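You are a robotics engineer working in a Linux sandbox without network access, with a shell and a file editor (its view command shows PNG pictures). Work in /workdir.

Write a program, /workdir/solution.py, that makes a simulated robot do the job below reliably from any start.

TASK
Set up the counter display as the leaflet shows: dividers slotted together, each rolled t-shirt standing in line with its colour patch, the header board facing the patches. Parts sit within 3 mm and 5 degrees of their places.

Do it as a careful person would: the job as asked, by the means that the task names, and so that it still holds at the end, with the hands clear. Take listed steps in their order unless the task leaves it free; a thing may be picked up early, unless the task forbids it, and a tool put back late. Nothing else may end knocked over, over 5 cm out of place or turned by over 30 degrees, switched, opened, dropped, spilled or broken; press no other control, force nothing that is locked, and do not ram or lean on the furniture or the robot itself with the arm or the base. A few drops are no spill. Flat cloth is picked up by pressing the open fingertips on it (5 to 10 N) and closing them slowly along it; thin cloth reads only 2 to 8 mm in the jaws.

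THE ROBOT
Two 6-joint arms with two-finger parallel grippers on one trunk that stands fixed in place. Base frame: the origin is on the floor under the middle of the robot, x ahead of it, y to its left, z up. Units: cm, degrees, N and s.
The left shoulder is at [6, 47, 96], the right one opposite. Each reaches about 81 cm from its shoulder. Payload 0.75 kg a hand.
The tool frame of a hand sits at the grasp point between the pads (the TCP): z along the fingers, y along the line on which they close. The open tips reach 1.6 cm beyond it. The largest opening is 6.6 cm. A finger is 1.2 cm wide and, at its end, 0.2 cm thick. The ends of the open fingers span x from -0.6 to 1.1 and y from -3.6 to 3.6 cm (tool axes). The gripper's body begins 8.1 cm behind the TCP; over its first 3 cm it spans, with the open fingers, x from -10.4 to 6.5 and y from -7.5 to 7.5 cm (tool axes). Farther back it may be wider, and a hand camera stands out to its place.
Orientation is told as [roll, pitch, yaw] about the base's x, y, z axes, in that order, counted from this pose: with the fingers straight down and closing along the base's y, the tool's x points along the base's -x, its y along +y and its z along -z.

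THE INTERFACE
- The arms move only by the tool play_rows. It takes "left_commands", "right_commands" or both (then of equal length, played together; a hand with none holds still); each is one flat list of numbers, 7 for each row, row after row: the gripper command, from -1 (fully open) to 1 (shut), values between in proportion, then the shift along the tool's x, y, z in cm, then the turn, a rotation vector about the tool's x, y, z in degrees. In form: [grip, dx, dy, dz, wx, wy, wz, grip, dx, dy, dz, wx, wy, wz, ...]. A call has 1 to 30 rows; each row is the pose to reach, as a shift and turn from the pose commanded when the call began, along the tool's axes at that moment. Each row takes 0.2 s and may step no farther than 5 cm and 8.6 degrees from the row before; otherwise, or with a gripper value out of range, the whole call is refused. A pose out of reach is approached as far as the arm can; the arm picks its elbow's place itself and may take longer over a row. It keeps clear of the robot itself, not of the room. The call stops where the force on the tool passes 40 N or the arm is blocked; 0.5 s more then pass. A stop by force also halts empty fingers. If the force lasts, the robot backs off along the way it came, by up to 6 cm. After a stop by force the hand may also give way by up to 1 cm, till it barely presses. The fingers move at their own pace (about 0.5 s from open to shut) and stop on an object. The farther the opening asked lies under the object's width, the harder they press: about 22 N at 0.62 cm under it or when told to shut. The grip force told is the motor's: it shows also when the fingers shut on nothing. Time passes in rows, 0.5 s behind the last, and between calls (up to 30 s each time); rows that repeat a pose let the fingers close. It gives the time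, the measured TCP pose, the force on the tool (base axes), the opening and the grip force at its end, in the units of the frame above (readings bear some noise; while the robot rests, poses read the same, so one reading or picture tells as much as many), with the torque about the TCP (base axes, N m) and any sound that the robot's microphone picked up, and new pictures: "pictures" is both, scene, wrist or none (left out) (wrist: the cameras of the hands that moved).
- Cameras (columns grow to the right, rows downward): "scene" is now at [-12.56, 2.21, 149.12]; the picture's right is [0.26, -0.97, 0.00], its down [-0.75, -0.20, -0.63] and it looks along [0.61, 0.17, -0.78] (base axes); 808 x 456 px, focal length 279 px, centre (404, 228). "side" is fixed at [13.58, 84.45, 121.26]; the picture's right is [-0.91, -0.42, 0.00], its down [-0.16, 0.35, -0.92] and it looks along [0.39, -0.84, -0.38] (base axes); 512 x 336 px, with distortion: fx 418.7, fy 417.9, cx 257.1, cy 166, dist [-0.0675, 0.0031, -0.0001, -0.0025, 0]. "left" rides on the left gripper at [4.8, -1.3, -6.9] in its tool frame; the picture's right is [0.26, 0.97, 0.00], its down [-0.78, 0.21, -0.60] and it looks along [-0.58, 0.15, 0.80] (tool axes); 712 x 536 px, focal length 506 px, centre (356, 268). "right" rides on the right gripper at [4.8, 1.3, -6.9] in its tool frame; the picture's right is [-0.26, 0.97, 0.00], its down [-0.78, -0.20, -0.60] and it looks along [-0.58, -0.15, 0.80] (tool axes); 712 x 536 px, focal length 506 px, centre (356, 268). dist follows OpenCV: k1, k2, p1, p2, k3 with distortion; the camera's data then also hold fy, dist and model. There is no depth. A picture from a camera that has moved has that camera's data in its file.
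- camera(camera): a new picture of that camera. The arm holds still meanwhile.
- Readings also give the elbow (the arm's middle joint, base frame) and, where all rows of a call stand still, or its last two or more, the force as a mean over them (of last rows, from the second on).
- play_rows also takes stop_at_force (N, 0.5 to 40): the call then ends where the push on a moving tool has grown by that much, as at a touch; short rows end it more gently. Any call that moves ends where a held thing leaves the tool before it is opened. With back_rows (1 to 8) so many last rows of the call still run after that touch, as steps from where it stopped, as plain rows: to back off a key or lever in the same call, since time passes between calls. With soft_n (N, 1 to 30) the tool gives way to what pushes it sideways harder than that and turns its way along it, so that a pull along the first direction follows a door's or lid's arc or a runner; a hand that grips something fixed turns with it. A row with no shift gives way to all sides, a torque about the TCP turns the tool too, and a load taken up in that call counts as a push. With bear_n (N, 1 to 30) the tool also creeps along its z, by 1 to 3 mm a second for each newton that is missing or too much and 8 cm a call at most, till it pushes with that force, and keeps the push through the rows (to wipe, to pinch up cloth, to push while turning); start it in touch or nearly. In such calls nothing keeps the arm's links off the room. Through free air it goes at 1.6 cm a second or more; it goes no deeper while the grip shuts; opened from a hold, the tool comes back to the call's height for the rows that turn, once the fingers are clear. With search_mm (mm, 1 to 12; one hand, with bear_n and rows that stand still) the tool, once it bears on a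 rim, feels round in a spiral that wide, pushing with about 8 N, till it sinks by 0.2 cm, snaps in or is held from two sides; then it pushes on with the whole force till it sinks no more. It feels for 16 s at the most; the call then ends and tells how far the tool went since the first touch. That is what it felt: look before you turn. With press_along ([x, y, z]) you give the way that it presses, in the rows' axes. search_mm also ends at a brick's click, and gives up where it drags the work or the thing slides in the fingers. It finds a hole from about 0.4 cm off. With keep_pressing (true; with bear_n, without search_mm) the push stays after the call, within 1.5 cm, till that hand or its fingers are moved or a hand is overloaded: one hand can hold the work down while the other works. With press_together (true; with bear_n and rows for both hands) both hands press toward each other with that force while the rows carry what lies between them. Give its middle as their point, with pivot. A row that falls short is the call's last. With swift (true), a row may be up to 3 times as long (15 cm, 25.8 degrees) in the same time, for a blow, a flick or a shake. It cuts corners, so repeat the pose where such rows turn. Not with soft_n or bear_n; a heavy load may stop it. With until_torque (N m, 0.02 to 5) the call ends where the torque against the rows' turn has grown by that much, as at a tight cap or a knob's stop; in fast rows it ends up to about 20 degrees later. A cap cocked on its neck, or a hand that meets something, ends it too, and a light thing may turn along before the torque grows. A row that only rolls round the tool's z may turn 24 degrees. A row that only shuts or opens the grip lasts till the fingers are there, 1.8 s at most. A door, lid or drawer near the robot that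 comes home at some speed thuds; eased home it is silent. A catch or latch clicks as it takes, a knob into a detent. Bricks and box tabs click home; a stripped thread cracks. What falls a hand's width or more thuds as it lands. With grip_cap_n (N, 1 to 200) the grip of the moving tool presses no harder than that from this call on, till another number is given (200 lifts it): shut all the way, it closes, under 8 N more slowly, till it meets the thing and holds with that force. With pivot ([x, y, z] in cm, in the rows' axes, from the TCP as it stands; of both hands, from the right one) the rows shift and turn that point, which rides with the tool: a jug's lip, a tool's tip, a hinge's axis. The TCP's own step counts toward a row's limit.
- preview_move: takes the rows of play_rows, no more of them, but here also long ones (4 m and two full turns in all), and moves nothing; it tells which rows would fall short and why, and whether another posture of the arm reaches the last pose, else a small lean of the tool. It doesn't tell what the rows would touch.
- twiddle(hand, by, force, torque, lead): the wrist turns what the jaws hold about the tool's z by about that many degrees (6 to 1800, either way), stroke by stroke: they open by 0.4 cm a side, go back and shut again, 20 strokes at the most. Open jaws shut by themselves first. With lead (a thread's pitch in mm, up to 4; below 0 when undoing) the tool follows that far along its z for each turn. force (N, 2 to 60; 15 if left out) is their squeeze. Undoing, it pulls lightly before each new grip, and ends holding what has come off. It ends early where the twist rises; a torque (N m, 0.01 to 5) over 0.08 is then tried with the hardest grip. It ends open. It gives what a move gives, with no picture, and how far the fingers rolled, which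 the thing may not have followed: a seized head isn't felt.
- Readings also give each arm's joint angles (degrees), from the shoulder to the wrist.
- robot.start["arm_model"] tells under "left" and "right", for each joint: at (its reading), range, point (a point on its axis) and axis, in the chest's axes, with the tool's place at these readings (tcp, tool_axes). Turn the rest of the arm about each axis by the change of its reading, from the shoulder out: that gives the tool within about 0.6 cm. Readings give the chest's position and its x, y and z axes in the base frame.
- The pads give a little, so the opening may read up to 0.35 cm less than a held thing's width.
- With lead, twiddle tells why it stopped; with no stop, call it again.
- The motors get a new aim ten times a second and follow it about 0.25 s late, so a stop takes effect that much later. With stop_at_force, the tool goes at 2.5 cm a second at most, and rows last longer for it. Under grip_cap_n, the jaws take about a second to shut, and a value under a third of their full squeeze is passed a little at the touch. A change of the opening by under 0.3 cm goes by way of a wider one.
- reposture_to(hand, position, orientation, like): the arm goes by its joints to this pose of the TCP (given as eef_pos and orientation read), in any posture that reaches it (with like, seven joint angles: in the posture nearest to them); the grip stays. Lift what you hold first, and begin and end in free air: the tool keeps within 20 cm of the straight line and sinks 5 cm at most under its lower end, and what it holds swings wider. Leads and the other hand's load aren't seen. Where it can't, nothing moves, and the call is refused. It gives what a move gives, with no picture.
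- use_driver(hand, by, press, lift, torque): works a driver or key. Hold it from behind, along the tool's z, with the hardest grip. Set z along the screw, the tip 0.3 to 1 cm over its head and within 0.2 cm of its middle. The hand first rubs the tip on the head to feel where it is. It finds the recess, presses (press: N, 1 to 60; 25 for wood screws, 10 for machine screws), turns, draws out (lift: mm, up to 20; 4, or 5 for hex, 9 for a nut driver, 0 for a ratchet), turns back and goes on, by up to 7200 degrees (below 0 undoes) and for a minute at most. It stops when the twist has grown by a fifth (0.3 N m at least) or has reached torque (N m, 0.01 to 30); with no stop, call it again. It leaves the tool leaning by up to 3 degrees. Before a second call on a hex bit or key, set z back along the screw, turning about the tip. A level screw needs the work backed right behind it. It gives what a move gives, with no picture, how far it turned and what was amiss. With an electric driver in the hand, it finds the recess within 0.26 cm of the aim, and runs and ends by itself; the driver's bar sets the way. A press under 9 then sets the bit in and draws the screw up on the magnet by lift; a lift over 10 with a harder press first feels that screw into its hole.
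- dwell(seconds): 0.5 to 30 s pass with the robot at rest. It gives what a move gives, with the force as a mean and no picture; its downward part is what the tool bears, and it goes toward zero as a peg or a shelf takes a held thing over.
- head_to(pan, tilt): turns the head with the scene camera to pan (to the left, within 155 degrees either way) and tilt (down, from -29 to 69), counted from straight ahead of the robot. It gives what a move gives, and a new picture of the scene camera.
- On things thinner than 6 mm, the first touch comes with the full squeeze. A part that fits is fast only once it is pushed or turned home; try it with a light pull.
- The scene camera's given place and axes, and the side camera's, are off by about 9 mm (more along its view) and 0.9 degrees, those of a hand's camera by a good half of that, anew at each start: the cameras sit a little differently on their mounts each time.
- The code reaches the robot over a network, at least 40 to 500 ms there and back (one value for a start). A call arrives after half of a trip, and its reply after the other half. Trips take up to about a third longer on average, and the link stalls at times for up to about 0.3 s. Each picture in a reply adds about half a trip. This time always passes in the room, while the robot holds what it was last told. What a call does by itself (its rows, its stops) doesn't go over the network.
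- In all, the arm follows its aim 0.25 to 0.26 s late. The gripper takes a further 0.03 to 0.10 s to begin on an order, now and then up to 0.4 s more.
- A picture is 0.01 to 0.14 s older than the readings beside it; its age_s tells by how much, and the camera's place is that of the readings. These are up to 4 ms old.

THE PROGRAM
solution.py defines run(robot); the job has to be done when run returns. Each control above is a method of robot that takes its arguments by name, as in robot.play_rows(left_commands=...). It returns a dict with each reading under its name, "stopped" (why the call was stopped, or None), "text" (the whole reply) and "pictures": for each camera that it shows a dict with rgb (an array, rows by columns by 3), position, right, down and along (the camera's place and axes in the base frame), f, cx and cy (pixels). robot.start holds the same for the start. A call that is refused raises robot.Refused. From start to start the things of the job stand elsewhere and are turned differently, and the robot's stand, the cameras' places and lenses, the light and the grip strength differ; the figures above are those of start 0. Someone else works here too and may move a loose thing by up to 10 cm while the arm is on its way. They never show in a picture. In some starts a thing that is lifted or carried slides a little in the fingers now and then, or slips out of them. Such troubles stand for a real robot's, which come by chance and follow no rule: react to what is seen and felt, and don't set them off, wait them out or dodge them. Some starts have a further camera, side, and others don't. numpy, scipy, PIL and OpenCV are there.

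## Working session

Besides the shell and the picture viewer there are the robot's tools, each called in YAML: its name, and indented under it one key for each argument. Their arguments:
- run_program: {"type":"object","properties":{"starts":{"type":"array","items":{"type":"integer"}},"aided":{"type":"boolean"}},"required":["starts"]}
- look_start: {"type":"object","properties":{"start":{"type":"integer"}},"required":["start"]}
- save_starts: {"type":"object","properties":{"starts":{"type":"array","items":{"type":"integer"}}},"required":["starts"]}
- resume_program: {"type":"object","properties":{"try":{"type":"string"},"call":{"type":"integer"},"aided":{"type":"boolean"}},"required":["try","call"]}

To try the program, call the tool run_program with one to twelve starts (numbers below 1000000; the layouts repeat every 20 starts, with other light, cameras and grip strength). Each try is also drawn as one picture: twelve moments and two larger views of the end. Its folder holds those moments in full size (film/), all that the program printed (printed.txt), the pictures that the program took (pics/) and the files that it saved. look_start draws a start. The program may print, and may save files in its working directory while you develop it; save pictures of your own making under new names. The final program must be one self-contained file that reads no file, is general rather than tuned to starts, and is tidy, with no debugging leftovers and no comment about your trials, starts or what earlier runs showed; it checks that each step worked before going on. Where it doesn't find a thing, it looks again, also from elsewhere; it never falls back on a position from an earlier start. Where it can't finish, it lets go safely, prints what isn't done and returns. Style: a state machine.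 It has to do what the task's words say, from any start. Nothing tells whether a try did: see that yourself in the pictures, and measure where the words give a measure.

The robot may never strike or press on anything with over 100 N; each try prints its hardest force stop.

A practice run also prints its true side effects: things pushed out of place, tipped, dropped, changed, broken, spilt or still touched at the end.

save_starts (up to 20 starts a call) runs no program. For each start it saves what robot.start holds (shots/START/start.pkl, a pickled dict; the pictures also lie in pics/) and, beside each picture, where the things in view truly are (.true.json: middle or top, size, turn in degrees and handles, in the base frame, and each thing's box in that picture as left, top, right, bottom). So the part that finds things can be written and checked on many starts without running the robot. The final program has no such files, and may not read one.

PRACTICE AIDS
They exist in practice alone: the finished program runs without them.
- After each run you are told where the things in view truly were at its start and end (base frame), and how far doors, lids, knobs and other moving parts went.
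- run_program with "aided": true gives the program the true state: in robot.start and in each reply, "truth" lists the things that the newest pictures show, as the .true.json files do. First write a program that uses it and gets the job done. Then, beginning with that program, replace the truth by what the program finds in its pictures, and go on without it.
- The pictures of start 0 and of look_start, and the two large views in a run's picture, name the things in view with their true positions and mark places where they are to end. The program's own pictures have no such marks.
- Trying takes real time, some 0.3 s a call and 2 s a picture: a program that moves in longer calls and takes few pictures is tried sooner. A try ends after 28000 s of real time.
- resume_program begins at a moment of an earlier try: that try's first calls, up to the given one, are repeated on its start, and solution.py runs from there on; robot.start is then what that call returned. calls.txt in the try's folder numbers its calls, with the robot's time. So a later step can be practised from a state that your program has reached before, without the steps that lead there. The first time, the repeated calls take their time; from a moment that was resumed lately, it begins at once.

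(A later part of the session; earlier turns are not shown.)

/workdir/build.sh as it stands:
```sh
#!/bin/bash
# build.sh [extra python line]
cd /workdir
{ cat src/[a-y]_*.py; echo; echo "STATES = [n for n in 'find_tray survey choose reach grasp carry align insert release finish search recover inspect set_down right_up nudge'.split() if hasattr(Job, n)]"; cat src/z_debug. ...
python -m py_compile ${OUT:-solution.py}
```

```bash
cd /workdir && cat src/f_job.py src/z_debug.py dev/replay.py
```

```text
# ---------------------------------------------------------------- the job

# Viewpoints: how far to the arm's own side of the tray it looks (cm), swing, tilt, roll, distance.
REST_VIEW = (0, 0, 25, 0, 43)
TRAY_VIEWS = [REST_VIEW, (0, -28, 2, 0, 30), (0, 25, 18, 10, 30), (10, -45, 20, -10, 36), (13, 15, -5, 0, 40)]
SUPPLY_VIEWS = [(28, -40, 5, 0, 36), (28, 5, -8, 0, 38), (28, 35, 12, 0, 36)]
WANTED = {'long divider': 2, 'short divider': 3, 'header board': 1, 't-shirt': 12}
STANDING = spread([0.3, 0.3, 0.05], [0.5, 0.5, 1])
STANDING_ROLL = spread([0.3, 0.3, 0.05], [0.3, 0.3, 0])


def hue(tint):
    return np.degrees(np.arctan2(tint[1], tint[0]))


class Job:
    """Each state is a method that does one step and returns the next state, or None at the end."""

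    def __init__(self, robot):
        self.robot = robot
        self.arms = [Arm(name, robot.start) for name in ('left', 'right')]
        self.drivers = {arm: Driver(robot, arm, self.arms) for arm in self.arms}
        self.world = World(self.arms)
        self.tray = Thing('tray', np.eye(4))
        self.planner = Planner(self.world, self.tray)
        self.places = leaflet_order()
        self.white, self.patch_hues, self.ground = {}, None, None
        self.place = self.move = self.driver = self.part = None

    def run(self):
        state = self.find_tray
        while state:
            state = state()

    # ---- helpers

    def viewpoint(self, arm, aside, *view):
        return self.planner.viewpoint(arm, self.tray.T[:3, 3] + [0, arm.side * aside, 6], *view)

    def travel(self, arm, goal, picture=False):
        driver = self.drivers[arm]
        load = next((t for t in self.world.things if t.holder is arm), None)
        return driver.move(*self.planner.way(arm, goal, max(arm.width, driver.opening), load), picture=picture)

    def rest(self, arm):
        goal = self.viewpoint(arm, *REST_VIEW)
        if way_length(arm.tool(), goal) > 3:
            self.travel(arm, goal)
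        if self.drivers[arm].opening < OPEN:
            self.drivers[arm].grip(OPEN)

    def other(self, arm):
        return next(a for a in self.arms if a is not arm)

    def tint(self, views, points, skip=None):
        """The median colour of these points in the views, against each camera's white."""
        tints = [view.tints(points[self.world.shown(view, points, skip)]) - self.white.get(view.arm, 0) for view in views]
        tints = np.vstack(tints)
        return np.median(tints, axis=0) if len(tints) else np.zeros(2)

    def label_points(self, ys, half_width):
        grid = product(ys, np.linspace(-half_width, half_width, 3), (-0.4, 0, 0.4))
        return apply(self.tray.T, [(-TRAY_X - 0.05, y + dy, np.mean(PATCH_Z) + dz) for y, dy, dz in grid])

    def column_of(self, views, roll):
        """The column whose patch has this roll's colour; None if it has none of them."""
        top = apply(roll.pose(), np.vstack([roll.shape.ring[::4] * r for r in (0.7, 1.4)]) + (ROLL_HEIGHT + 0.05) * Z)
        tint = self.tint(views, top, roll)
        misses = np.abs(wrap(self.patch_hues - hue(tint)))
        return int(misses.argmin()) if norm(tint) > 0.08 and misses.min() < 35 else None

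    def misfit(self, part, target):
        """How far (cm) and by how many degrees a part is from a pose."""
        T, middle = part.pose(), part.shape.height / 2 * Z
        turns = [np.eye(4)] if part.kind == 't-shirt' else [turn(Z, a) for a in alike_turns(part.kind)]
        if part.kind == 't-shirt':
            angle = np.arccos(min(abs(T[:3, 2] @ target[:3, 2]), 1))
        else:
            angle = min(norm(gap(T, target @ t)[3:]) for t in turns)
        return norm(apply(T, middle) - apply(target, middle)), np.degrees(angle)

    def fits(self, part, place):
        if part.kind != place.kind or part.column != place.column:
            return False
        distance, angle = self.misfit(part, self.tray.T @ place.T)
        return distance < 0.25 and angle < 3.5

    def missing(self, kind):
        return WANTED[kind] - sum(t.kind == kind for t in self.world.things)

    def detect(self, views):
        """Adds the missing parts that these views show standing on the counter."""
        world, floor, found = self.world, self.planner.floor(), []
        for kind in [k for k in WANTED if self.missing(k)]:
            if kind == 't-shirt':
                guesses, doubt = world.round_guesses(views, floor)[:40], STANDING_ROLL
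            else:
                guesses, doubt = world.straight_guesses(views, kind, floor)[:40], STANDING
            tried = []
            for T in guesses:
                if all(norm(T[:2, 3] - t[:2, 3]) > 0.7 for t in tried):
                    tried.append(T)
                    part = Thing(kind, T)
                    d, score = world.search(views, part, T, doubt)
                    part.correct(d)
                    found.append((score, part, doubt))
        for score, part, doubt in sorted(found, key=lambda f: -f[0]):
            room = self.planner.room([(part.shape, raised(part.T, 0.5))], self.planner.resting())
            if not self.missing(part.kind) or room < 0:
                continue
            shares, counts = np.transpose([world.support(view, part, part.T) for view in views])
            if part.kind == 't-shirt':
                part.column = self.column_of(views, part)
            trace('found', part.kind, part.T[:3, 3], bearing(part.T[:3, 0]), score, shares, counts, part.column)
            if shares @ counts > 0.5 * counts.sum() > 15 and (part.kind != 't-shirt' or part.column is not None):
                world.add(part, doubt)

    # ---- states

    def find_tray(self):
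        world, found = self.world, []
        for driver in self.drivers.values():
            driver.anchor()
        for pan in (0, 25, -25):
            view = View(self.robot.head_to(pan=pan, tilt=50)['pictures']['scene'], None, self.arms)
            for floor in (70, 76, 82):
                for T in world.straight_guesses([view], 'tray', floor)[:2]:
                    d, score = world.search([view], self.tray, T, spread([2, 0.8, 2.5], [0, 0, 2]))
                    if world.support(view, self.tray, T @ step(d))[0] > 0.65:
                        found.append((score, T @ step(d)))
            if found:
                self.tray.T = max(found, key=lambda f: f[0])[1]
                world.add(self.tray, spread(2, [0, 0, 1.5]))
                return self.survey
        return None

    def survey(self):
        world, views = self.world, []
        for arm in self.arms:
            self.rest(arm)
        for arm in self.arms:
            for spec in TRAY_VIEWS + SUPPLY_VIEWS:
                views.append(self.travel(arm, self.viewpoint(arm, *spec), picture=True))
                world.absorb(views[-1], [self.tray], enough=0.68)
            self.rest(arm)
        self.views = views
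        for arm in self.arms:
            own = [view for view in views if view.arm is arm]
            self.white[arm] = self.tint(own, self.label_points(PITCH * np.arange(-1, 2), 0.3))
        self.patch_hues = np.array([hue(self.tint(views, self.label_points([y], 1.3))) for y in COLUMNS])
        for arm in self.arms:
            self.detect([view for view in views if view.arm is arm][-4:])
        world.belief.reset(self.tray, spread(0, 0))
        for arm in self.arms:
            arm.doubt(world.belief)
        for view in views:
            world.fit(view, world.in_view(view), (), False)
        for view in views:
            world.absorb(view, fingers=True)
        self.ground = ConvexHull(np.vstack([apply(t.T, t.shape.corners)[:, :2] for t in world.things])).equations
        return self.choose

    def choose(self):
        things = self.world.things
        empty = [place for place in self.places if not any(self.fits(t, place) for t in things)]
        if not empty:
            return self.finish
        place = self.place = empty[0]
        place.tries += 1
        if place.tries > 5:
            return self.finish
        parts = [t for t in things if (t.kind, t.column) == (place.kind, place.column)
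                 and not any(self.fits(t, p) for p in self.places)]
        target = self.tray.T @ place.T
        astray = [t for t in parts if self.misfit(t, target)[0] < 3]
        self.move = self.planner.cheapest(astray or parts, target)
        if not self.move and parts and place.kind == 't-shirt':
            self.move = self.planner.cheapest(parts, self.planner.relay_spot(parts[0], self.ground))
        if not self.move:
            return self.finish
        self.part, self.driver = self.move.part, self.drivers[self.move.arm]
        self.variant = inv(self.part.T) @ self.move.source
        return self.reach

    def reach(self):
        arm, part = self.move.arm, self.part
        self.rest(self.other(arm))
        self.driver.opening = approach_width(part.kind)
        view = self.travel(arm, self.move.source @ self.move.grip @ BACK, picture=True)
        self.world.belief.widen(part, 0.2 * (STANDING_ROLL if part.kind == 't-shirt' else STANDING))
        if self.world.absorb(view, [part]).get(part, (0, 0))[0] < 0.55:
            return self.finish
        return self.grasp

    def grasp(self):
        arm, part, driver = self.move.arm, self.part, self.driver
        source = part.T @ self.variant
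        goal = source @ self.move.grip
        lift = self.planner.clear_lift(part, source)
        driver.move(goal, pace=1.2)
        driver.settle(goal, 0.15)
        part.T, part.holder = inv(arm.tool()) @ source, arm
        driver.grip(0)
        part.T = pose(-Y * apply(part.T, inv(part.T)[:3, 3] * Z)[1]) @ part.T
        self.doubt_hold(spread([0.15, 0.05, 0.2], [0.7, 2, 0.7]))
        driver.move(raised(goal, lift), pace=1.2)
        return self.carry

    def doubt_hold(self, covariance):
        part = self.part
        into_part = adjoint(inv(part.T) @ pose([0.3, 0, 1.1]))
        covariance = into_part @ covariance @ into_part.T
        if part.kind == 't-shirt':
            covariance[5] = covariance[:, 5] = 0
        self.world.belief.reset(part, covariance)

    def over_target(self, height):
        return raised(self.move.target, height) @ inv(self.part.T)

    def carry(self):
        self.hover = self.planner.clear_lift(self.part, self.move.target)
        self.travel(self.move.arm, self.over_target(self.hover))
        return self.align

    def align(self):
        arm, part, world = self.move.arm, self.part, self.world
        self.driver.settle(self.over_target(self.hover), 0.2)
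        seen = [world.absorb(self.drivers[a].look(), [part]).get(part, (0, 0)) for a in (self.other(arm), arm)]
        if seen[0][0] < 0.55:
            return self.finish
        return self.insert

    def insert(self):
        driver, arm = self.driver, self.move.arm
        entry = TRAY_HEIGHT - TRAY_FLOOR if self.move.target[2, 3] > self.planner.floor() + 0.3 else 0
        driver.move(self.over_target(entry + 0.8), pace=0.8)
        driver.settle(self.over_target(entry + 0.8))
        for height in np.linspace(entry + 0.8, -0.05, int(entry / 1.6) + 2)[1:]:
            goal = self.over_target(height)
            driver.move(goal, pace=0.5)
            trace('down', height, gap(arm.tool(), goal))
            if gap(arm.tool(), goal)[2] > 0.5:
                driver.move(self.over_target(self.hover), pace=1)
                self.place.tries += 1
                self.doubt_hold(spread([0.3, 0.05, 0.3], [0.7, 4, 0.7]))
                return self.align if self.place.tries < 5 else self.finish
        return self.release

    def release(self):
        arm, part, driver = self.move.arm, self.part, self.driver
        part.T, part.holder = part.pose(), None
        self.world.belief.reset(part, spread(0.15, [1, 1, 0 if part.kind == 't-shirt' else 1]))
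        driver.grip(release_width(part.kind))
        driver.bias = np.zeros(6)
        driver.move(arm.tool() @ pose(-3.5 * Z), pace=0.8)
        driver.opening = approach_width(part.kind)
        view = driver.move(arm.tool() @ pose(-5.5 * Z), picture=True)
        seen = [self.world.absorb(v, [part]).get(part, (0, 0)) for v in (view, self.drivers[self.other(arm)].look())]
        trace('placed', part.kind, seen, self.misfit(part, self.move.target), gap(part.T, self.move.target))
        return self.choose

    def finish(self):
        return None


def run(robot):
    Job(robot).run()


# ---- development only
import pickle as _pk, time as _tm, os as _os, traceback as _tb
_LOG = []
_OUT = []
_DIR = '.'
STOP_AFTER = None
def _fmt(a):
    if isinstance(a, (float, np.floating)): return '%.2f' % a
    if isinstance(a, (np.ndarray, list, tuple)): return '[' + ' '.join(_fmt(x) for x in a) + ']'
    return str(a)
def trace(*a):
    _OUT.append('%3d ' % len(_LOG) + ' '.join(_fmt(x) for x in a))
def _dg(d): return np.r_[d[:3], np.degrees(d[3:])]
def _name(t): return t.kind[:2] + ('' if t.column is None else str(t.column)) + ('*' if t.holder else '')
def draw(world, view, things=None, s=1, hands=False):
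    im = cv2.resize(view.rgb[:, :, ::-1].copy(), None, fx=s, fy=s, interpolation=cv2.INTER_CUBIC)
    def dot(p, c): cv2.circle(im, tuple(np.round(((p + .5) * s - .5) * 16).astype(int)), 14, c, -1, cv2.LINE_AA, 4)
    for t in things or world.things:
        T = t.pose(view); u, n, _ = view.slopes(T, *world.outline(view, t, T)); d = view.edge_distance(u, n)
        for p, k in zip(u, d): dot(p, (0, 255, 0) if k < 1.5 else (0, 0, 255))
    if hands:
        for a in world.arms:
            for sh in [finger_shape(view.widths[a])] + [a.body] * (a is not view.arm):
                l = apply(inv(view.camera()) @ a.tool(view.q[a]), sh.skin)
                for p in view.pixels(l[l[:, 2] > 1]):
                    if np.abs(p).max() < 2000: dot(p, (255, 255, 0))
    return cv2.rotate(im, cv2.ROTATE_180) if view.arm else im
_absorb = World.absorb
_vinit = View.__init__
def _vi(self, *a): _vinit(self, *a); self.call = len(_LOG)
View.__init__ = _vi
def _abs(self, view, first=(), **k):
    t0 = _tm.process_time(); c0 = view.camera(); p0 = [t.T for t in first]
    seen = _absorb(self, view, first, **k)
    trace(' look', view.call, view.arm.name[0], 'cam %.2f' % norm(gap(view.camera(), c0)[:3]), ' '.join('%s:%.2f/%d' % (_name(t), *seen[t]) for t in seen if t in first or seen[t][0] < .62 or t.kind == 'tray'),
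          *[_dg(gap(t.T, p)) for t, p in zip(first, p0) if t.kind != 'tray'], '%.1fs' % (_tm.process_time() - t0))
    _os.makedirs(_DIR + '/ov', exist_ok=True)
    cv2.imwrite(_DIR + '/ov/%03d.jpg' % view.call, draw(self, view, hands=True), [1, 88])
    return seen
World.absorb = _abs
class _Rec:
    def __init__(s, r): s.r = r; s.start = r.start; s.Refused = r.Refused
    def __getattr__(s, n):
        def f(**k):
            rep = getattr(s.r, n)(**k)
            _LOG.append((n, k, {**rep, 'pictures': {c: {a: b for a, b in p.items() if a != 'rgb'} for c, p in (rep.get('pictures') or {}).items()}}))
            if rep.get('stopped'): trace('STOPPED', rep['stopped'])
            return rep
        return f
def _wrap(name):
    f = getattr(Job, name)
    def g(self, *a, **k):
        nx = f(self, *a, **k)
        if name == 'choose' and self.move:
            m = self.move; tl = [T @ m.grip for T in (m.source, m.target)]
            trace('== plan', m.arm.name, _name(m.part), m.source[:3, 3], '->', m.target[:3, 3], 'cost', m.cost, 'tilt %.0f' % np.degrees(np.arccos(-m.grip[2, 2])), 'grip', m.grip[:3, 3], 'yaw', [bearing(np.cross(T[:3, 1], Z)) for T in tl], 'str', [m.arm.stretch(T) for T in tl])
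        elif name not in ('reach', 'align', 'release'):
            trace(name, '->', getattr(nx, '__name__', None), 't=%.0f' % _LOG[-1][2].get('time_s', 0), *(['w', self.move.arm.width, 'bias', np.degrees(self.driver.bias)] if self.move else []))
        if STOP_AFTER and STOP_AFTER(self, name): return None
        return nx
    g.__name__ = name
    setattr(Job, name, g)
for _n in STATES: _wrap(_n)
def run(robot):
    global JOB
    rec = _Rec(robot); job = JOB = Job(rec)
    try: job.run()
    except Exception: trace(_tb.format_exc()); print(_tb.format_exc()[-600:])
    for t in job.world.things: trace('end', _name(t), t.pose()[:3, 3], bearing(t.pose()[:3, 0]))
    if _DIR == '.': _pk.dump((robot.start, _LOG), open('log.pkl', 'wb'))
    open(_DIR + '/trace.txt', 'w').write('\n'.join(_OUT) + '\n')
    print('calls', len(_LOG), 'done', sum(any(job.fits(t, p) for t in job.world.things) for p in job.places), 'cpu %.0f' % _tm.process_time())
import sys,pickle,os,cv2,subprocess,numpy as np
sys.path[:0]=['/workdir/tmp']
np.set_printoptions(precision=2,suppress=True,linewidth=220)
class End(BaseException): pass
class Fake:
    class Refused(Exception): pass
    def __init__(s,d,upto=None): s.d=d; s.start,s.log=pickle.load(open(d+'/log.pkl','rb')); s.i=0; s.upto=upto or len(s.log)
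    def reply(s,i):
        r=dict(s.log[i-1][2]); r['pictures']={c:{**p,'rgb':cv2.imread(f'{s.d}/pics/{i:03d}_{c}.png')[:,:,::-1]} for c,p in r['pictures'].items()}; return r
    def __getattr__(s,n):
        def f(**k):
            if s.i>=s.upto: raise End()
            s.i+=1; o=s.log[s.i-1]
            if o[0]!=n or set(o[1])!=set(k) or o[1].get('pictures')!=k.get('pictures'): print('diverged at',s.i,n,list(k),o[0],list(o[1])); raise End()
            return s.reply(s.i)
        return f
def load(extra='',src=None):
    g={'__name__':'sol'}
    if src is None:
        src='/workdir/tmp/sol_%d.py'%os.getpid(); subprocess.run(['/workdir/build.sh',extra],env={**os.environ,'OUT':src}); txt=open(src).read(); os.remove(src)
        open('/workdir/tmp/sol_last.py','w').write(txt); src='/workdir/tmp/sol_last.py'
    else: txt=open(src).read()
    exec(compile(txt,src,'exec'),g); g['_DIR']='/workdir/tmp/rp'; os.makedirs(g['_DIR'],exist_ok=True); return g
def replay(d,upto=None,extra='',src=None):
    g=load(extra,src); f=Fake(d,upto)
    try: g['run'](f)
    except End: pass
    return g,f
if __name__=='__main__':
    g,f=replay(sys.argv[1],int(sys.argv[2]) if len(sys.argv)>2 else None); print('\n'.join(g['_OUT']))
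```

```bash
cd /workdir && ./build.sh "STOP_AFTER=lambda job,name: name=='release' and sum(p.tries for p in job.places)>=3" && ls runs
```

```text
002_start2
003_start2
004_start2
005_start2
005_start6
006_start16
006_start6
006_start7
006_start8
```

run_program:
  starts: [0]

```text
start 0: the program ran to its end; ended at 317 s after 92 calls; force stops 0; side effects: dt long1 is still touched; picture: runs/007_start0/film.png
truly, at the start (base frame, cm): long divider middle [43.7, 33.0, 78.0], turned -90.0 degrees; long divider middle [59.3, 33.0, 78.0], turned -90.0 degrees; short divider middle [38.5, 33.0, 78.0], turned -90.0 degrees; short divider middle [48.9, 33.0, 78.0], turned -90.0 degrees; short divider middle [54.1, 33.0, 78.0], turned -90.0 degrees; header board middle [64.5, 33.0, 83.4], turned -90.0 degrees; rolled pink t-shirt middle [61.5, -29.1, 79.7], turned -115.0 degrees; rolled pink t-shirt middle [61.5, -13.5, 79.7], turned -90.0 degrees; rolled pink t-shirt middle [61.5, -21.3, 79.7], turned -65.0 degrees; rolled yellow t-shirt middle [61.5, -36.9, 79.7], turned -40.0 degrees; rolled yellow t-shirt middle [41.5, -13.5, 79.7], turned -140.0 degrees; rolled yellow t-shirt middle [51.5, -29.1, 79.7], turned -115.0 degrees; rolled green t-shirt middle [41.5, -36.9, 79.7], turned -90.0 degrees; rolled green t-shirt middle [41.5, -29.1, 79.7], turned -65.0 degrees; rolled green t-shirt middle [51.5, -36.9, 79.7], turned -40.0 degrees; rolled blue t-shirt middle [41.5, -21.3, 79.7], turned -140.0 degrees
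truly, at the end (base frame, cm): long divider middle [54.2, 4.9, 78.6], turned -88.0 degrees; long divider middle [48.5, 3.9, 87.5], turned -90.0 degrees; short divider middle [38.5, 33.0, 78.0], turned -90.0 degrees; short divider middle [48.9, 33.0, 78.0], turned -90.0 degrees; short divider middle [54.1, 33.0, 78.0], turned -90.0 degrees; header board middle [64.5, 33.0, 83.4], turned -90.0 degrees; rolled pink t-shirt middle [61.5, -29.1, 79.7], turned -115.0 degrees; rolled pink t-shirt middle [61.5, -13.5, 79.7], turned -90.0 degrees; rolled pink t-shirt middle [61.5, -21.3, 79.7], turned -65.0 degrees; rolled yellow t-shirt middle [61.5, -36.9, 79.7], turned -40.0 degrees; rolled yellow t-shirt middle [41.5, -13.5, 79.7], turned -140.0 degrees; rolled yellow t-shirt middle [51.5, -29.1, 79.7], turned -115.0 degrees; rolled green t-shirt middle [41.5, -36.9, 79.7], turned -90.0 degrees; rolled green t-shirt middle [41.5, -29.1, 79.7], turned -65.0 degrees; rolled green t-shirt middle [51.5, -36.9, 79.7], turned -40.0 degrees; rolled blue t-shirt middle [41.5, -21.3, 79.7], turned -140.0 degrees
calls 92 done 1 cpu 58
```

```bash
cd /workdir && cat runs/007_start0/trace.txt; ls runs/007_start0 runs/007_start0/ov
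```

```text
  3 find_tray -> survey t=3
  6  look 6 l cam 0.35 tr:0.84/905 0.5s
  7  look 7 l cam 0.43 tr:0.86/503 0.2s
  8  look 8 l cam 0.47 tr:0.92/750 0.3s
  9  look 9 l cam 0.20 tr:0.82/634 0.2s
 11  look 11 l cam 0.14 tr:0.82/720 0.2s
 12  look 12 l cam 0.09 tr:0.78/837 0.2s
 13  look 13 l cam 0.12 tr:0.81/303 0.2s
 14  look 14 l cam 0.06 tr:0.81/81 0.2s
 16  look 16 r cam 1.19 tr:0.96/920 0.5s
 17  look 17 r cam 0.58 tr:0.94/574 0.2s
 18  look 18 r cam 0.46 tr:0.95/762 0.2s
 19  look 19 r cam 0.13 tr:0.79/914 0.2s
 20  look 20 r cam 0.13 tr:0.92/650 0.2s
 21  look 21 r cam 0.07 tr:0.87/448 0.2s
 22  look 22 r cam 0.04 tr:0.89/206 0.2s
 23  look 23 r cam 0.03 tr:0.95/114 0.2s
 24 found long divider [43.84 32.77 75.14] -0.90 292.36 [0.87 0.87 0.85 0.89] [215.00 196.00 217.00 227.00] None
 24 found long divider [59.40 32.53 75.13] -1.04 246.53 [0.86 0.89 0.86 0.92] [104.00 197.00 200.00 229.00] None
 24 found short divider [49.05 32.71 75.01] -0.31 217.99 [0.85 0.83 0.85 0.89] [174.00 174.00 162.00 174.00] None
 24 found short divider [54.27 32.65 75.01] -0.74 216.94 [0.79 0.83 0.90 0.87] [136.00 174.00 162.00 174.00] None
 24 found header board [64.71 32.49 75.00] -0.86 206.17 [0.81 0.89 0.93 0.88] [114.00 175.00 209.00 217.00] None
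 24 found short divider [38.63 32.86 75.07] -1.00 166.00 [0.83 0.91 0.75 0.92] [121.00 121.00 164.00 129.00] None
 24 found t-shirt [60.87 -13.93 75.13] 0.00 43.03 [0.90 0.87 0.00 0.00] [31.00 68.00 0.00 0.00] 0
 24 found t-shirt [50.93 -13.90 75.09] 0.00 25.57 [0.00 0.92 0.00 0.00] [0.00 62.00 0.00 0.00] 3
 24 found t-shirt [60.82 -21.84 75.10] -0.00 16.45 [0.00 0.83 0.00 0.00] [0.00 71.00 0.00 0.00] 0
 24 found t-shirt [60.73 -29.90 75.09] 0.00 9.60 [0.00 0.87 0.00 0.00] [0.00 61.00 0.00 0.00] 0
 24 found t-shirt [50.78 -21.76 75.11] -0.00 8.86 [0.00 0.75 0.00 0.00] [0.00 69.00 0.00 0.00] 3
 24 found t-shirt [60.67 -37.85 75.09] 0.00 6.30 [0.00 0.95 0.00 0.00] [0.00 37.00 0.00 0.00] None
 24 found t-shirt [46.19 -20.85 75.11] 0.00 6.05 [0.00 0.61 0.00 0.00] [0.00 49.00 0.00 0.00] None
 24 found t-shirt [61.05 -39.37 75.10] -0.00 5.52 [0.00 0.86 0.00 0.00] [0.00 37.00 0.00 0.00] None
 24 found t-shirt [45.72 -17.96 75.11] -0.00 4.57 [0.00 0.67 0.00 0.00] [0.00 33.00 0.00 0.00] 1
 24 found t-shirt [68.59 -53.22 75.08] 0.00 2.62 [0.00 0.00 0.00 0.00] [0.00 3.00 0.00 0.00] None
 24 found t-shirt [46.70 -23.74 75.12] -0.00 2.02 [0.00 0.80 0.00 0.00] [0.00 30.00 0.00 0.00] None
 24 found t-shirt [64.30 -42.05 75.10] 0.00 1.71 [0.00 0.68 0.00 0.00] [0.00 19.00 0.00 0.00] None
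 24 found t-shirt [62.71 -45.43 75.13] 0.00 1.58 [0.00 0.87 0.00 0.00] [0.00 30.00 0.00 0.00] None
 24 found t-shirt [54.84 -48.91 75.15] 0.00 0.66 [0.00 0.49 0.00 0.00] [0.00 35.00 0.00 0.00] None
 24 found t-shirt [67.98 -53.76 75.09] 0.00 0.43 [0.00 0.00 0.00 0.00] [0.00 3.00 0.00 0.00] None
 24 found t-shirt [57.45 -43.00 75.10] 0.00 0.36 [0.00 0.55 0.00 0.00] [0.00 49.00 0.00 0.00] None
 24 found t-shirt [56.97 -41.20 75.09] -0.00 0.06 [0.00 0.58 0.00 0.00] [0.00 50.00 0.00 0.00] None
 24 found t-shirt [55.03 -12.07 75.15] 0.00 -0.05 [0.00 0.45 0.00 0.00] [0.00 56.00 0.00 0.00] 0
 24 found t-shirt [58.59 -47.56 75.11] -0.00 -1.45 [0.00 0.45 0.00 0.00] [0.00 53.00 0.00 0.00] None
 24 found t-shirt [57.70 -26.43 75.09] -0.00 -2.59 [0.00 0.50 0.00 0.00] [0.00 84.00 0.00 0.00] 0
 24 found t-shirt [59.94 -35.21 75.18] 0.00 -5.36 [0.00 0.73 0.00 0.00] [0.00 37.00 0.00 0.00] None
 24 found t-shirt [54.83 -32.87 75.13] -0.00 -8.96 [0.00 0.41 0.00 0.00] [0.00 59.00 0.00 0.00] 0
 24 found t-shirt [71.88 8.44 75.11] -0.00 -33.88 [0.50 0.32 0.30 0.00] [102.00 102.00 102.00 0.00] None
 24 found t-shirt [71.67 3.06 75.07] -0.00 -42.26 [0.35 0.25 0.35 0.00] [102.00 102.00 93.00 0.00] None
 24 found t-shirt [50.65 -29.42 75.15] 0.00 207.30 [1.00 1.00 1.00 1.00] [102.00 102.00 102.00 102.00] 1
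 24 found t-shirt [40.76 -21.47 75.13] 0.00 166.59 [1.00 0.82 1.00 1.00] [102.00 84.00 102.00 78.00] 3
 24 found t-shirt [50.51 -37.21 75.12] 0.00 151.94 [1.00 1.00 1.00 0.96] [62.00 77.00 102.00 70.00] 2
 24 found t-shirt [40.66 -29.26 75.14] 0.00 149.59 [1.00 1.00 1.00 1.00] [62.00 81.00 67.00 102.00] 2
 24 found t-shirt [60.54 -37.40 75.06] -0.00 130.25 [0.94 0.98 1.00 0.92] [77.00 102.00 41.00 89.00] 1
 24 found t-shirt [40.89 -13.66 75.05] -0.00 128.26 [1.00 0.96 1.00 1.00] [102.00 26.00 102.00 33.00] 1
 24  look 6 l cam 0.01 tr:0.86/881 t-1:0.07/68 0.6s
 24  look 7 l cam 0.00 tr:0.87/501 t-1:0.20/102 0.5s
 24  look 8 l cam 0.01 tr:0.92/757 0.3s
 24  look 9 l cam 0.00 tr:0.82/636 t-1:0.28/74 0.8s
 24  look 11 l cam 0.01 tr:0.83/749 0.3s
 24  look 12 l cam 0.00 tr:0.78/799 t-1:0.03/31 0.7s
 24  look 13 l cam 0.00 tr:0.79/301 0.3s
 24  look 14 l cam 0.01 tr:0.79/84 0.3s
 24  look 16 r cam 0.00 tr:0.97/885 t-1:0.08/62 0.6s
 24  look 17 r cam 0.01 tr:0.93/573 0.3s
 24  look 18 r cam 0.00 tr:0.96/764 0.2s
 24  look 19 r cam 0.00 tr:0.84/852 t-1:0.04/56 0.8s
 24  look 20 r cam 0.00 tr:0.92/651 t-1:0.02/97 0.6s
 24  look 21 r cam 0.01 tr:0.89/431 sh:0.54/39 t-1:0.07/83 0.7s
 24  look 22 r cam 0.01 tr:0.88/204 t-1:0.01/96 0.6s
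 24  look 23 r cam 0.00 tr:0.95/114 t-1:0.12/102 0.6s
 24 survey -> choose t=114
 24 == plan left lo [43.84 32.77 75.07] -> [53.60 3.64 75.71] cost 3.38 tilt 35 grip [-0.00 1.39 5.07] yaw [-90.96 -90.89] str [37.80 56.63]
 25  look 25 l cam 0.01 tr:0.81/331 lo:0.89/85 t-0:0.07/27 t-1:0.20/51 [0.01 0.01 0.00 -0.00 -0.04 -0.01] 0.7s
 28 grasp -> carry t=157 w 0.21 bias [0.00 0.00 0.00 0.00 0.00 0.00]
 29 carry -> align t=163 w 0.21 bias [0.00 0.00 0.00 0.00 0.00 0.00]
 30  look 30 r cam 0.01 tr:0.94/744 lo*:0.91/192 sh:0.54/28 t-1:0.06/54 [-0.05 0.02 0.07 -0.34 -0.16 -0.08] 0.7s
 31  look 31 l cam 0.00 tr:0.86/196 lo*:0.89/63 [0.02 -0.01 0.01 0.29 -0.10 -0.05] 0.3s
 36 down 4.77 [-0.04 0.05 -0.22 0.00 0.00 0.00]
 37 down 3.16 [0.06 -0.01 -0.04 0.00 -0.00 -0.00]
 38 down 1.56 [-0.01 0.05 -0.07 0.00 -0.00 0.00]
 39 down -0.05 [0.01 0.00 0.01 0.00 -0.00 0.00]
 39 insert -> release t=184 w 0.21 bias [-0.03 -0.06 -0.05 -0.18 -0.20 0.09]
 43  look 42 l cam 0.01 tr:0.73/202 lo:0.98/86 [0.09 0.01 0.08 -0.27 -0.95 -0.15] 0.5s
 43  look 43 r cam 0.01 tr:0.99/815 lo:0.93/137 sh:0.39/28 t-1:0.07/54 [0.00 0.03 -0.07 0.02 0.01 -0.00] 0.8s
 43 placed long divider [[0.98 86] [0.93 137]] [0.10 0.99] [0.12 0.05 -0.04 -0.00 -0.02 0.00]
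 43 == plan left lo [59.46 32.54 75.05] -> [48.30 3.72 75.71] cost 14.37 tilt 45 grip [-0.00 7.07 4.99] yaw [-90.98 -90.89] str [53.85 47.89]
 44  look 44 l cam 0.03 tr:0.88/226 lo:0.43/44 lo:0.84/121 t-0:0.57/75 t-3:0.25/20 t-0:0.53/38 t-1:0.44/32 [0.02 0.01 0.00 0.03 -0.02 0.09] 0.9s
 48 grasp -> carry t=211 w 0.21 bias [0.02 0.22 -0.29 0.06 -0.10 0.03]
 49 carry -> align t=218 w 0.21 bias [0.02 0.22 -0.29 0.06 -0.10 0.03]
 50  look 50 r cam 0.01 tr:0.98/743 lo*:0.93/205 sh:0.57/28 t-1:0.06/54 [0.02 0.03 0.04 -0.19 0.01 -0.20] 0.8s
 51  look 51 l cam 0.01 tr:0.78/264 lo*:0.72/65 t-0:0.50/14 [-0.03 -0.02 0.01 0.11 -0.02 -0.05] 0.4s
 56 down 4.77 [0.02 -0.06 0.13 -0.01 -0.00 -0.00]
 57 down 3.16 [0.00 0.18 0.11 0.00 0.00 -0.00]
 58 down 1.56 [0.01 0.11 0.24 -0.00 0.00 0.00]
 59 down -0.05 [0.12 0.03 1.48 -0.02 -0.00 -0.01]
 60 insert -> align t=242 w 0.21 bias [-0.11 -0.04 0.07 0.26 0.01 -0.28]
 63  look 63 r cam 0.01 tr:0.28/757 lo*:0.89/205 sh:0.29/96 he:0.49/80 sh:0.36/28 t-1:0.07/54 [1.56 -0.15 0.24 1.14 11.48 0.17] 0.7s
 64  look 64 l cam 0.00 tr:0.10/253 lo:0.00/107 lo*:0.35/55 t-1:0.40/25 [0.00 -0.00 0.00 0.00 0.00 -0.00] 0.4s
 69 down 4.77 [0.44 0.36 0.32 -0.01 -0.01 0.01]
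 70 down 3.16 [0.79 0.32 1.87 -0.03 -0.01 0.02]
 71 insert -> align t=266 w 0.21 bias [0.22 -0.02 -0.24 0.27 0.09 -0.21]
 73  look 73 r cam 0.01 tr:0.46/755 lo*:0.86/207 sh:0.37/27 t-1:0.09/54 [1.28 0.16 -0.10 -1.26 9.46 0.07] 0.7s
 74  look 74 l cam 0.01 tr:0.22/245 lo:0.15/101 lo*:0.72/40 t-0:0.56/43 t-1:0.14/36 [0.01 -0.01 0.01 -0.02 0.08 -0.15] 0.6s
 79 down 4.77 [0.13 0.13 0.11 0.00 -0.00 0.00]
 80 down 3.16 [0.05 0.15 0.09 0.00 -0.00 0.00]
 81 down 1.56 [0.01 0.06 0.10 -0.00 0.00 -0.00]
 82 down -0.05 [0.25 0.00 1.39 -0.02 -0.01 -0.00]
 83 insert -> align t=294 w 0.21 bias [-0.03 0.03 0.01 -0.02 0.00 -0.13]
 84  look 84 r cam 0.00 tr:0.42/645 lo*:0.89/206 sh:0.55/49 sh:0.41/27 t-1:0.09/54 [-1.95 0.02 -0.05 -0.08 -14.85 0.43] 0.7s
 85  look 85 l cam 0.01 tr:0.45/187 lo:0.10/79 lo*:0.82/38 t-0:0.59/41 t-1:0.08/52 t-2:0.54/26 [-0.01 -0.03 0.00 0.15 -0.01 -0.17] 0.8s
 88 down 4.77 [0.07 -0.04 0.19 -0.00 -0.00 -0.00]
 89 down 3.16 [-0.03 -0.04 0.27 -0.00 0.00 -0.00]
 90 down 1.56 [-0.04 -0.01 0.14 -0.00 0.00 -0.00]
 91 down -0.05 [0.05 -0.14 0.93 -0.01 -0.00 0.00]
 92 insert -> finish t=317 w 0.21 bias [0.03 -0.12 0.04 -0.02 0.04 0.04]
 92 finish -> None t=317 w 0.21 bias [0.03 -0.12 0.04 -0.02 0.04 0.04]
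 92 end tr [51.15 3.67 75.11] -0.89
 92 end lo [53.70 3.67 75.67] -0.83
 92 end lo* [48.13 3.79 82.73] -0.99
 92 end sh [49.04 32.70 75.05] -0.94
 92 end sh [54.25 32.61 75.05] -0.92
 92 end he [64.64 32.48 75.05] -0.95
 92 end sh [38.64 32.85 75.05] -0.96
 92 end t-0 [60.90 -13.98 75.10] 0.00
 92 end t-3 [50.89 -13.83 75.12] -0.00
 92 end t-0 [60.77 -21.79 75.10] 0.00
 92 end t-0 [60.65 -29.59 75.12] 0.00
 92 end t-3 [50.77 -21.62 75.12] 0.00
 92 end t-1 [45.34 -17.79 75.11] 0.00
 92 end t-1 [50.65 -29.42 75.12] -0.00
 92 end t-3 [40.77 -21.46 75.11] -0.00
 92 end t-2 [50.53 -37.22 75.09] 0.00
 92 end t-2 [40.65 -29.26 75.11] -0.00
 92 end t-1 [60.53 -37.39 75.10] 0.00
 92 end t-1 [40.90 -13.66 75.11] -0.00
runs/007_start0:
calls.txt
film
film.png
log.pkl
ov
pics
printed.txt
solution.py
trace.txt

runs/007_start0/ov:
006.jpg
007.jpg
008.jpg
009.jpg
011.jpg
012.jpg
013.jpg
014.jpg
016.jpg
017.jpg
018.jpg
019.jpg
020.jpg
021.jpg
022.jpg
023.jpg
025.jpg
030.jpg
031.jpg
042.jpg
043.jpg
044.jpg
050.jpg
051.jpg
063.jpg
064.jpg
073.jpg
074.jpg
084.jpg
085.jpg
```

View /workdir/runs/007_start0/film.png

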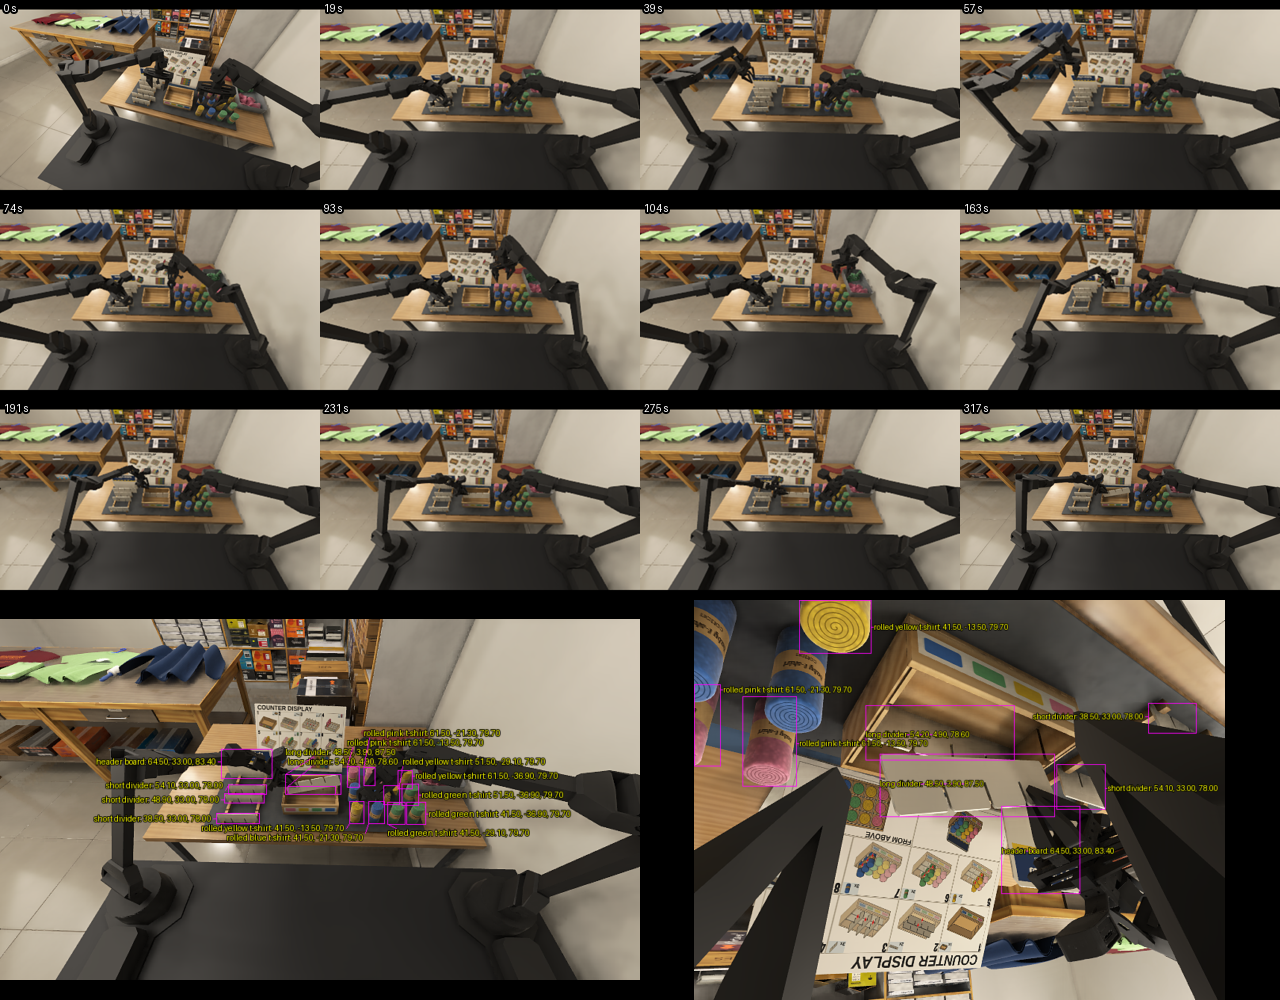

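```bash
cd /workdir && cat tmp/mont.py; python tmp/mont.py tmp/m.png 2 1 0 runs/007_start0/ov/{030,043,050,051,063,064}.jpg; cat runs/007_start0/calls.txt | sed -n 20,95p
```

```text
import sys,cv2,numpy as np,os
# mont.py out cols scale rot files...
out=sys.argv[1]; cols=int(sys.argv[2]); sc=float(sys.argv[3]); rot=int(sys.argv[4])
ims=[]
for f in sys.argv[5:]:
    im=cv2.imread(f)
    if rot: im=cv2.rotate(im,cv2.ROTATE_180)
    im=cv2.resize(im,None,fx=sc,fy=sc,interpolation=cv2.INTER_AREA if sc<1 else cv2.INTER_CUBIC)
    cv2.putText(im,os.path.basename(f)[:-4],(5,16),0,.55,(0,0,255),2)
    ims.append(im)
H=max(i.shape[0] for i in ims);W=max(i.shape[1] for i in ims)
ims=[cv2.copyMakeBorder(i,0,H-i.shape[0],0,W-i.shape[1],0) for i in ims]
while len(ims)%cols: ims.append(np.zeros_like(ims[0]))
cv2.imwrite(out,np.vstack([np.hstack(ims[i:i+cols]) for i in range(0,len(ims),cols)]))
20 93.0 s play_rows
21 98.3 s play_rows
22 103.5 s play_rows
23 108.4 s play_rows
24 113.5 s play_rows
25 149.6 s play_rows
26 153.6 s play_rows
27 154.9 s play_rows
28 157.3 s play_rows
29 162.9 s play_rows
30 163.7 s play_rows
31 165.3 s play_rows
32 167.8 s play_rows
33 169.8 s play_rows
34 171.9 s play_rows
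35 173.8 s play_rows
36 176.2 s play_rows
37 178.6 s play_rows
38 181.2 s play_rows
39 183.7 s play_rows
40 184.9 s play_rows
41 187.7 s play_rows
42 190.1 s play_rows
43 190.9 s play_rows
44 201.2 s play_rows
45 205.4 s play_rows
46 207.4 s play_rows
47 208.8 s play_rows
48 211.2 s play_rows
49 217.8 s play_rows
50 218.6 s play_rows
51 220.3 s play_rows
52 222.9 s play_rows
53 224.8 s play_rows
54 226.8 s play_rows
55 228.8 s play_rows
56 231.4 s play_rows
57 234.1 s play_rows
58 236.6 s play_rows
59 239.2 s play_rows
60 242.2 s play_rows
61 244.2 s play_rows
62 246.1 s play_rows
63 246.9 s play_rows
64 248.5 s play_rows
65 252.7 s play_rows
66 254.7 s play_rows
67 256.6 s play_rows
68 258.6 s play_rows
69 261.2 s play_rows
70 264.0 s play_rows
71 266.3 s play_rows
72 268.3 s play_rows
73 269.1 s play_rows
74 270.7 s play_rows
75 274.6 s play_rows
76 276.6 s play_rows
77 278.6 s play_rows
78 280.6 s play_rows
79 283.1 s play_rows
80 285.7 s play_rows
81 288.3 s play_rows
82 290.9 s play_rows
83 293.9 s play_rows
84 294.6 s play_rows
85 296.2 s play_rows
86 301.2 s play_rows
87 303.2 s play_rows
88 305.8 s play_rows
89 308.4 s play_rows
90 310.9 s play_rows
91 313.5 s play_rows
92 316.7 s play_rows
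```

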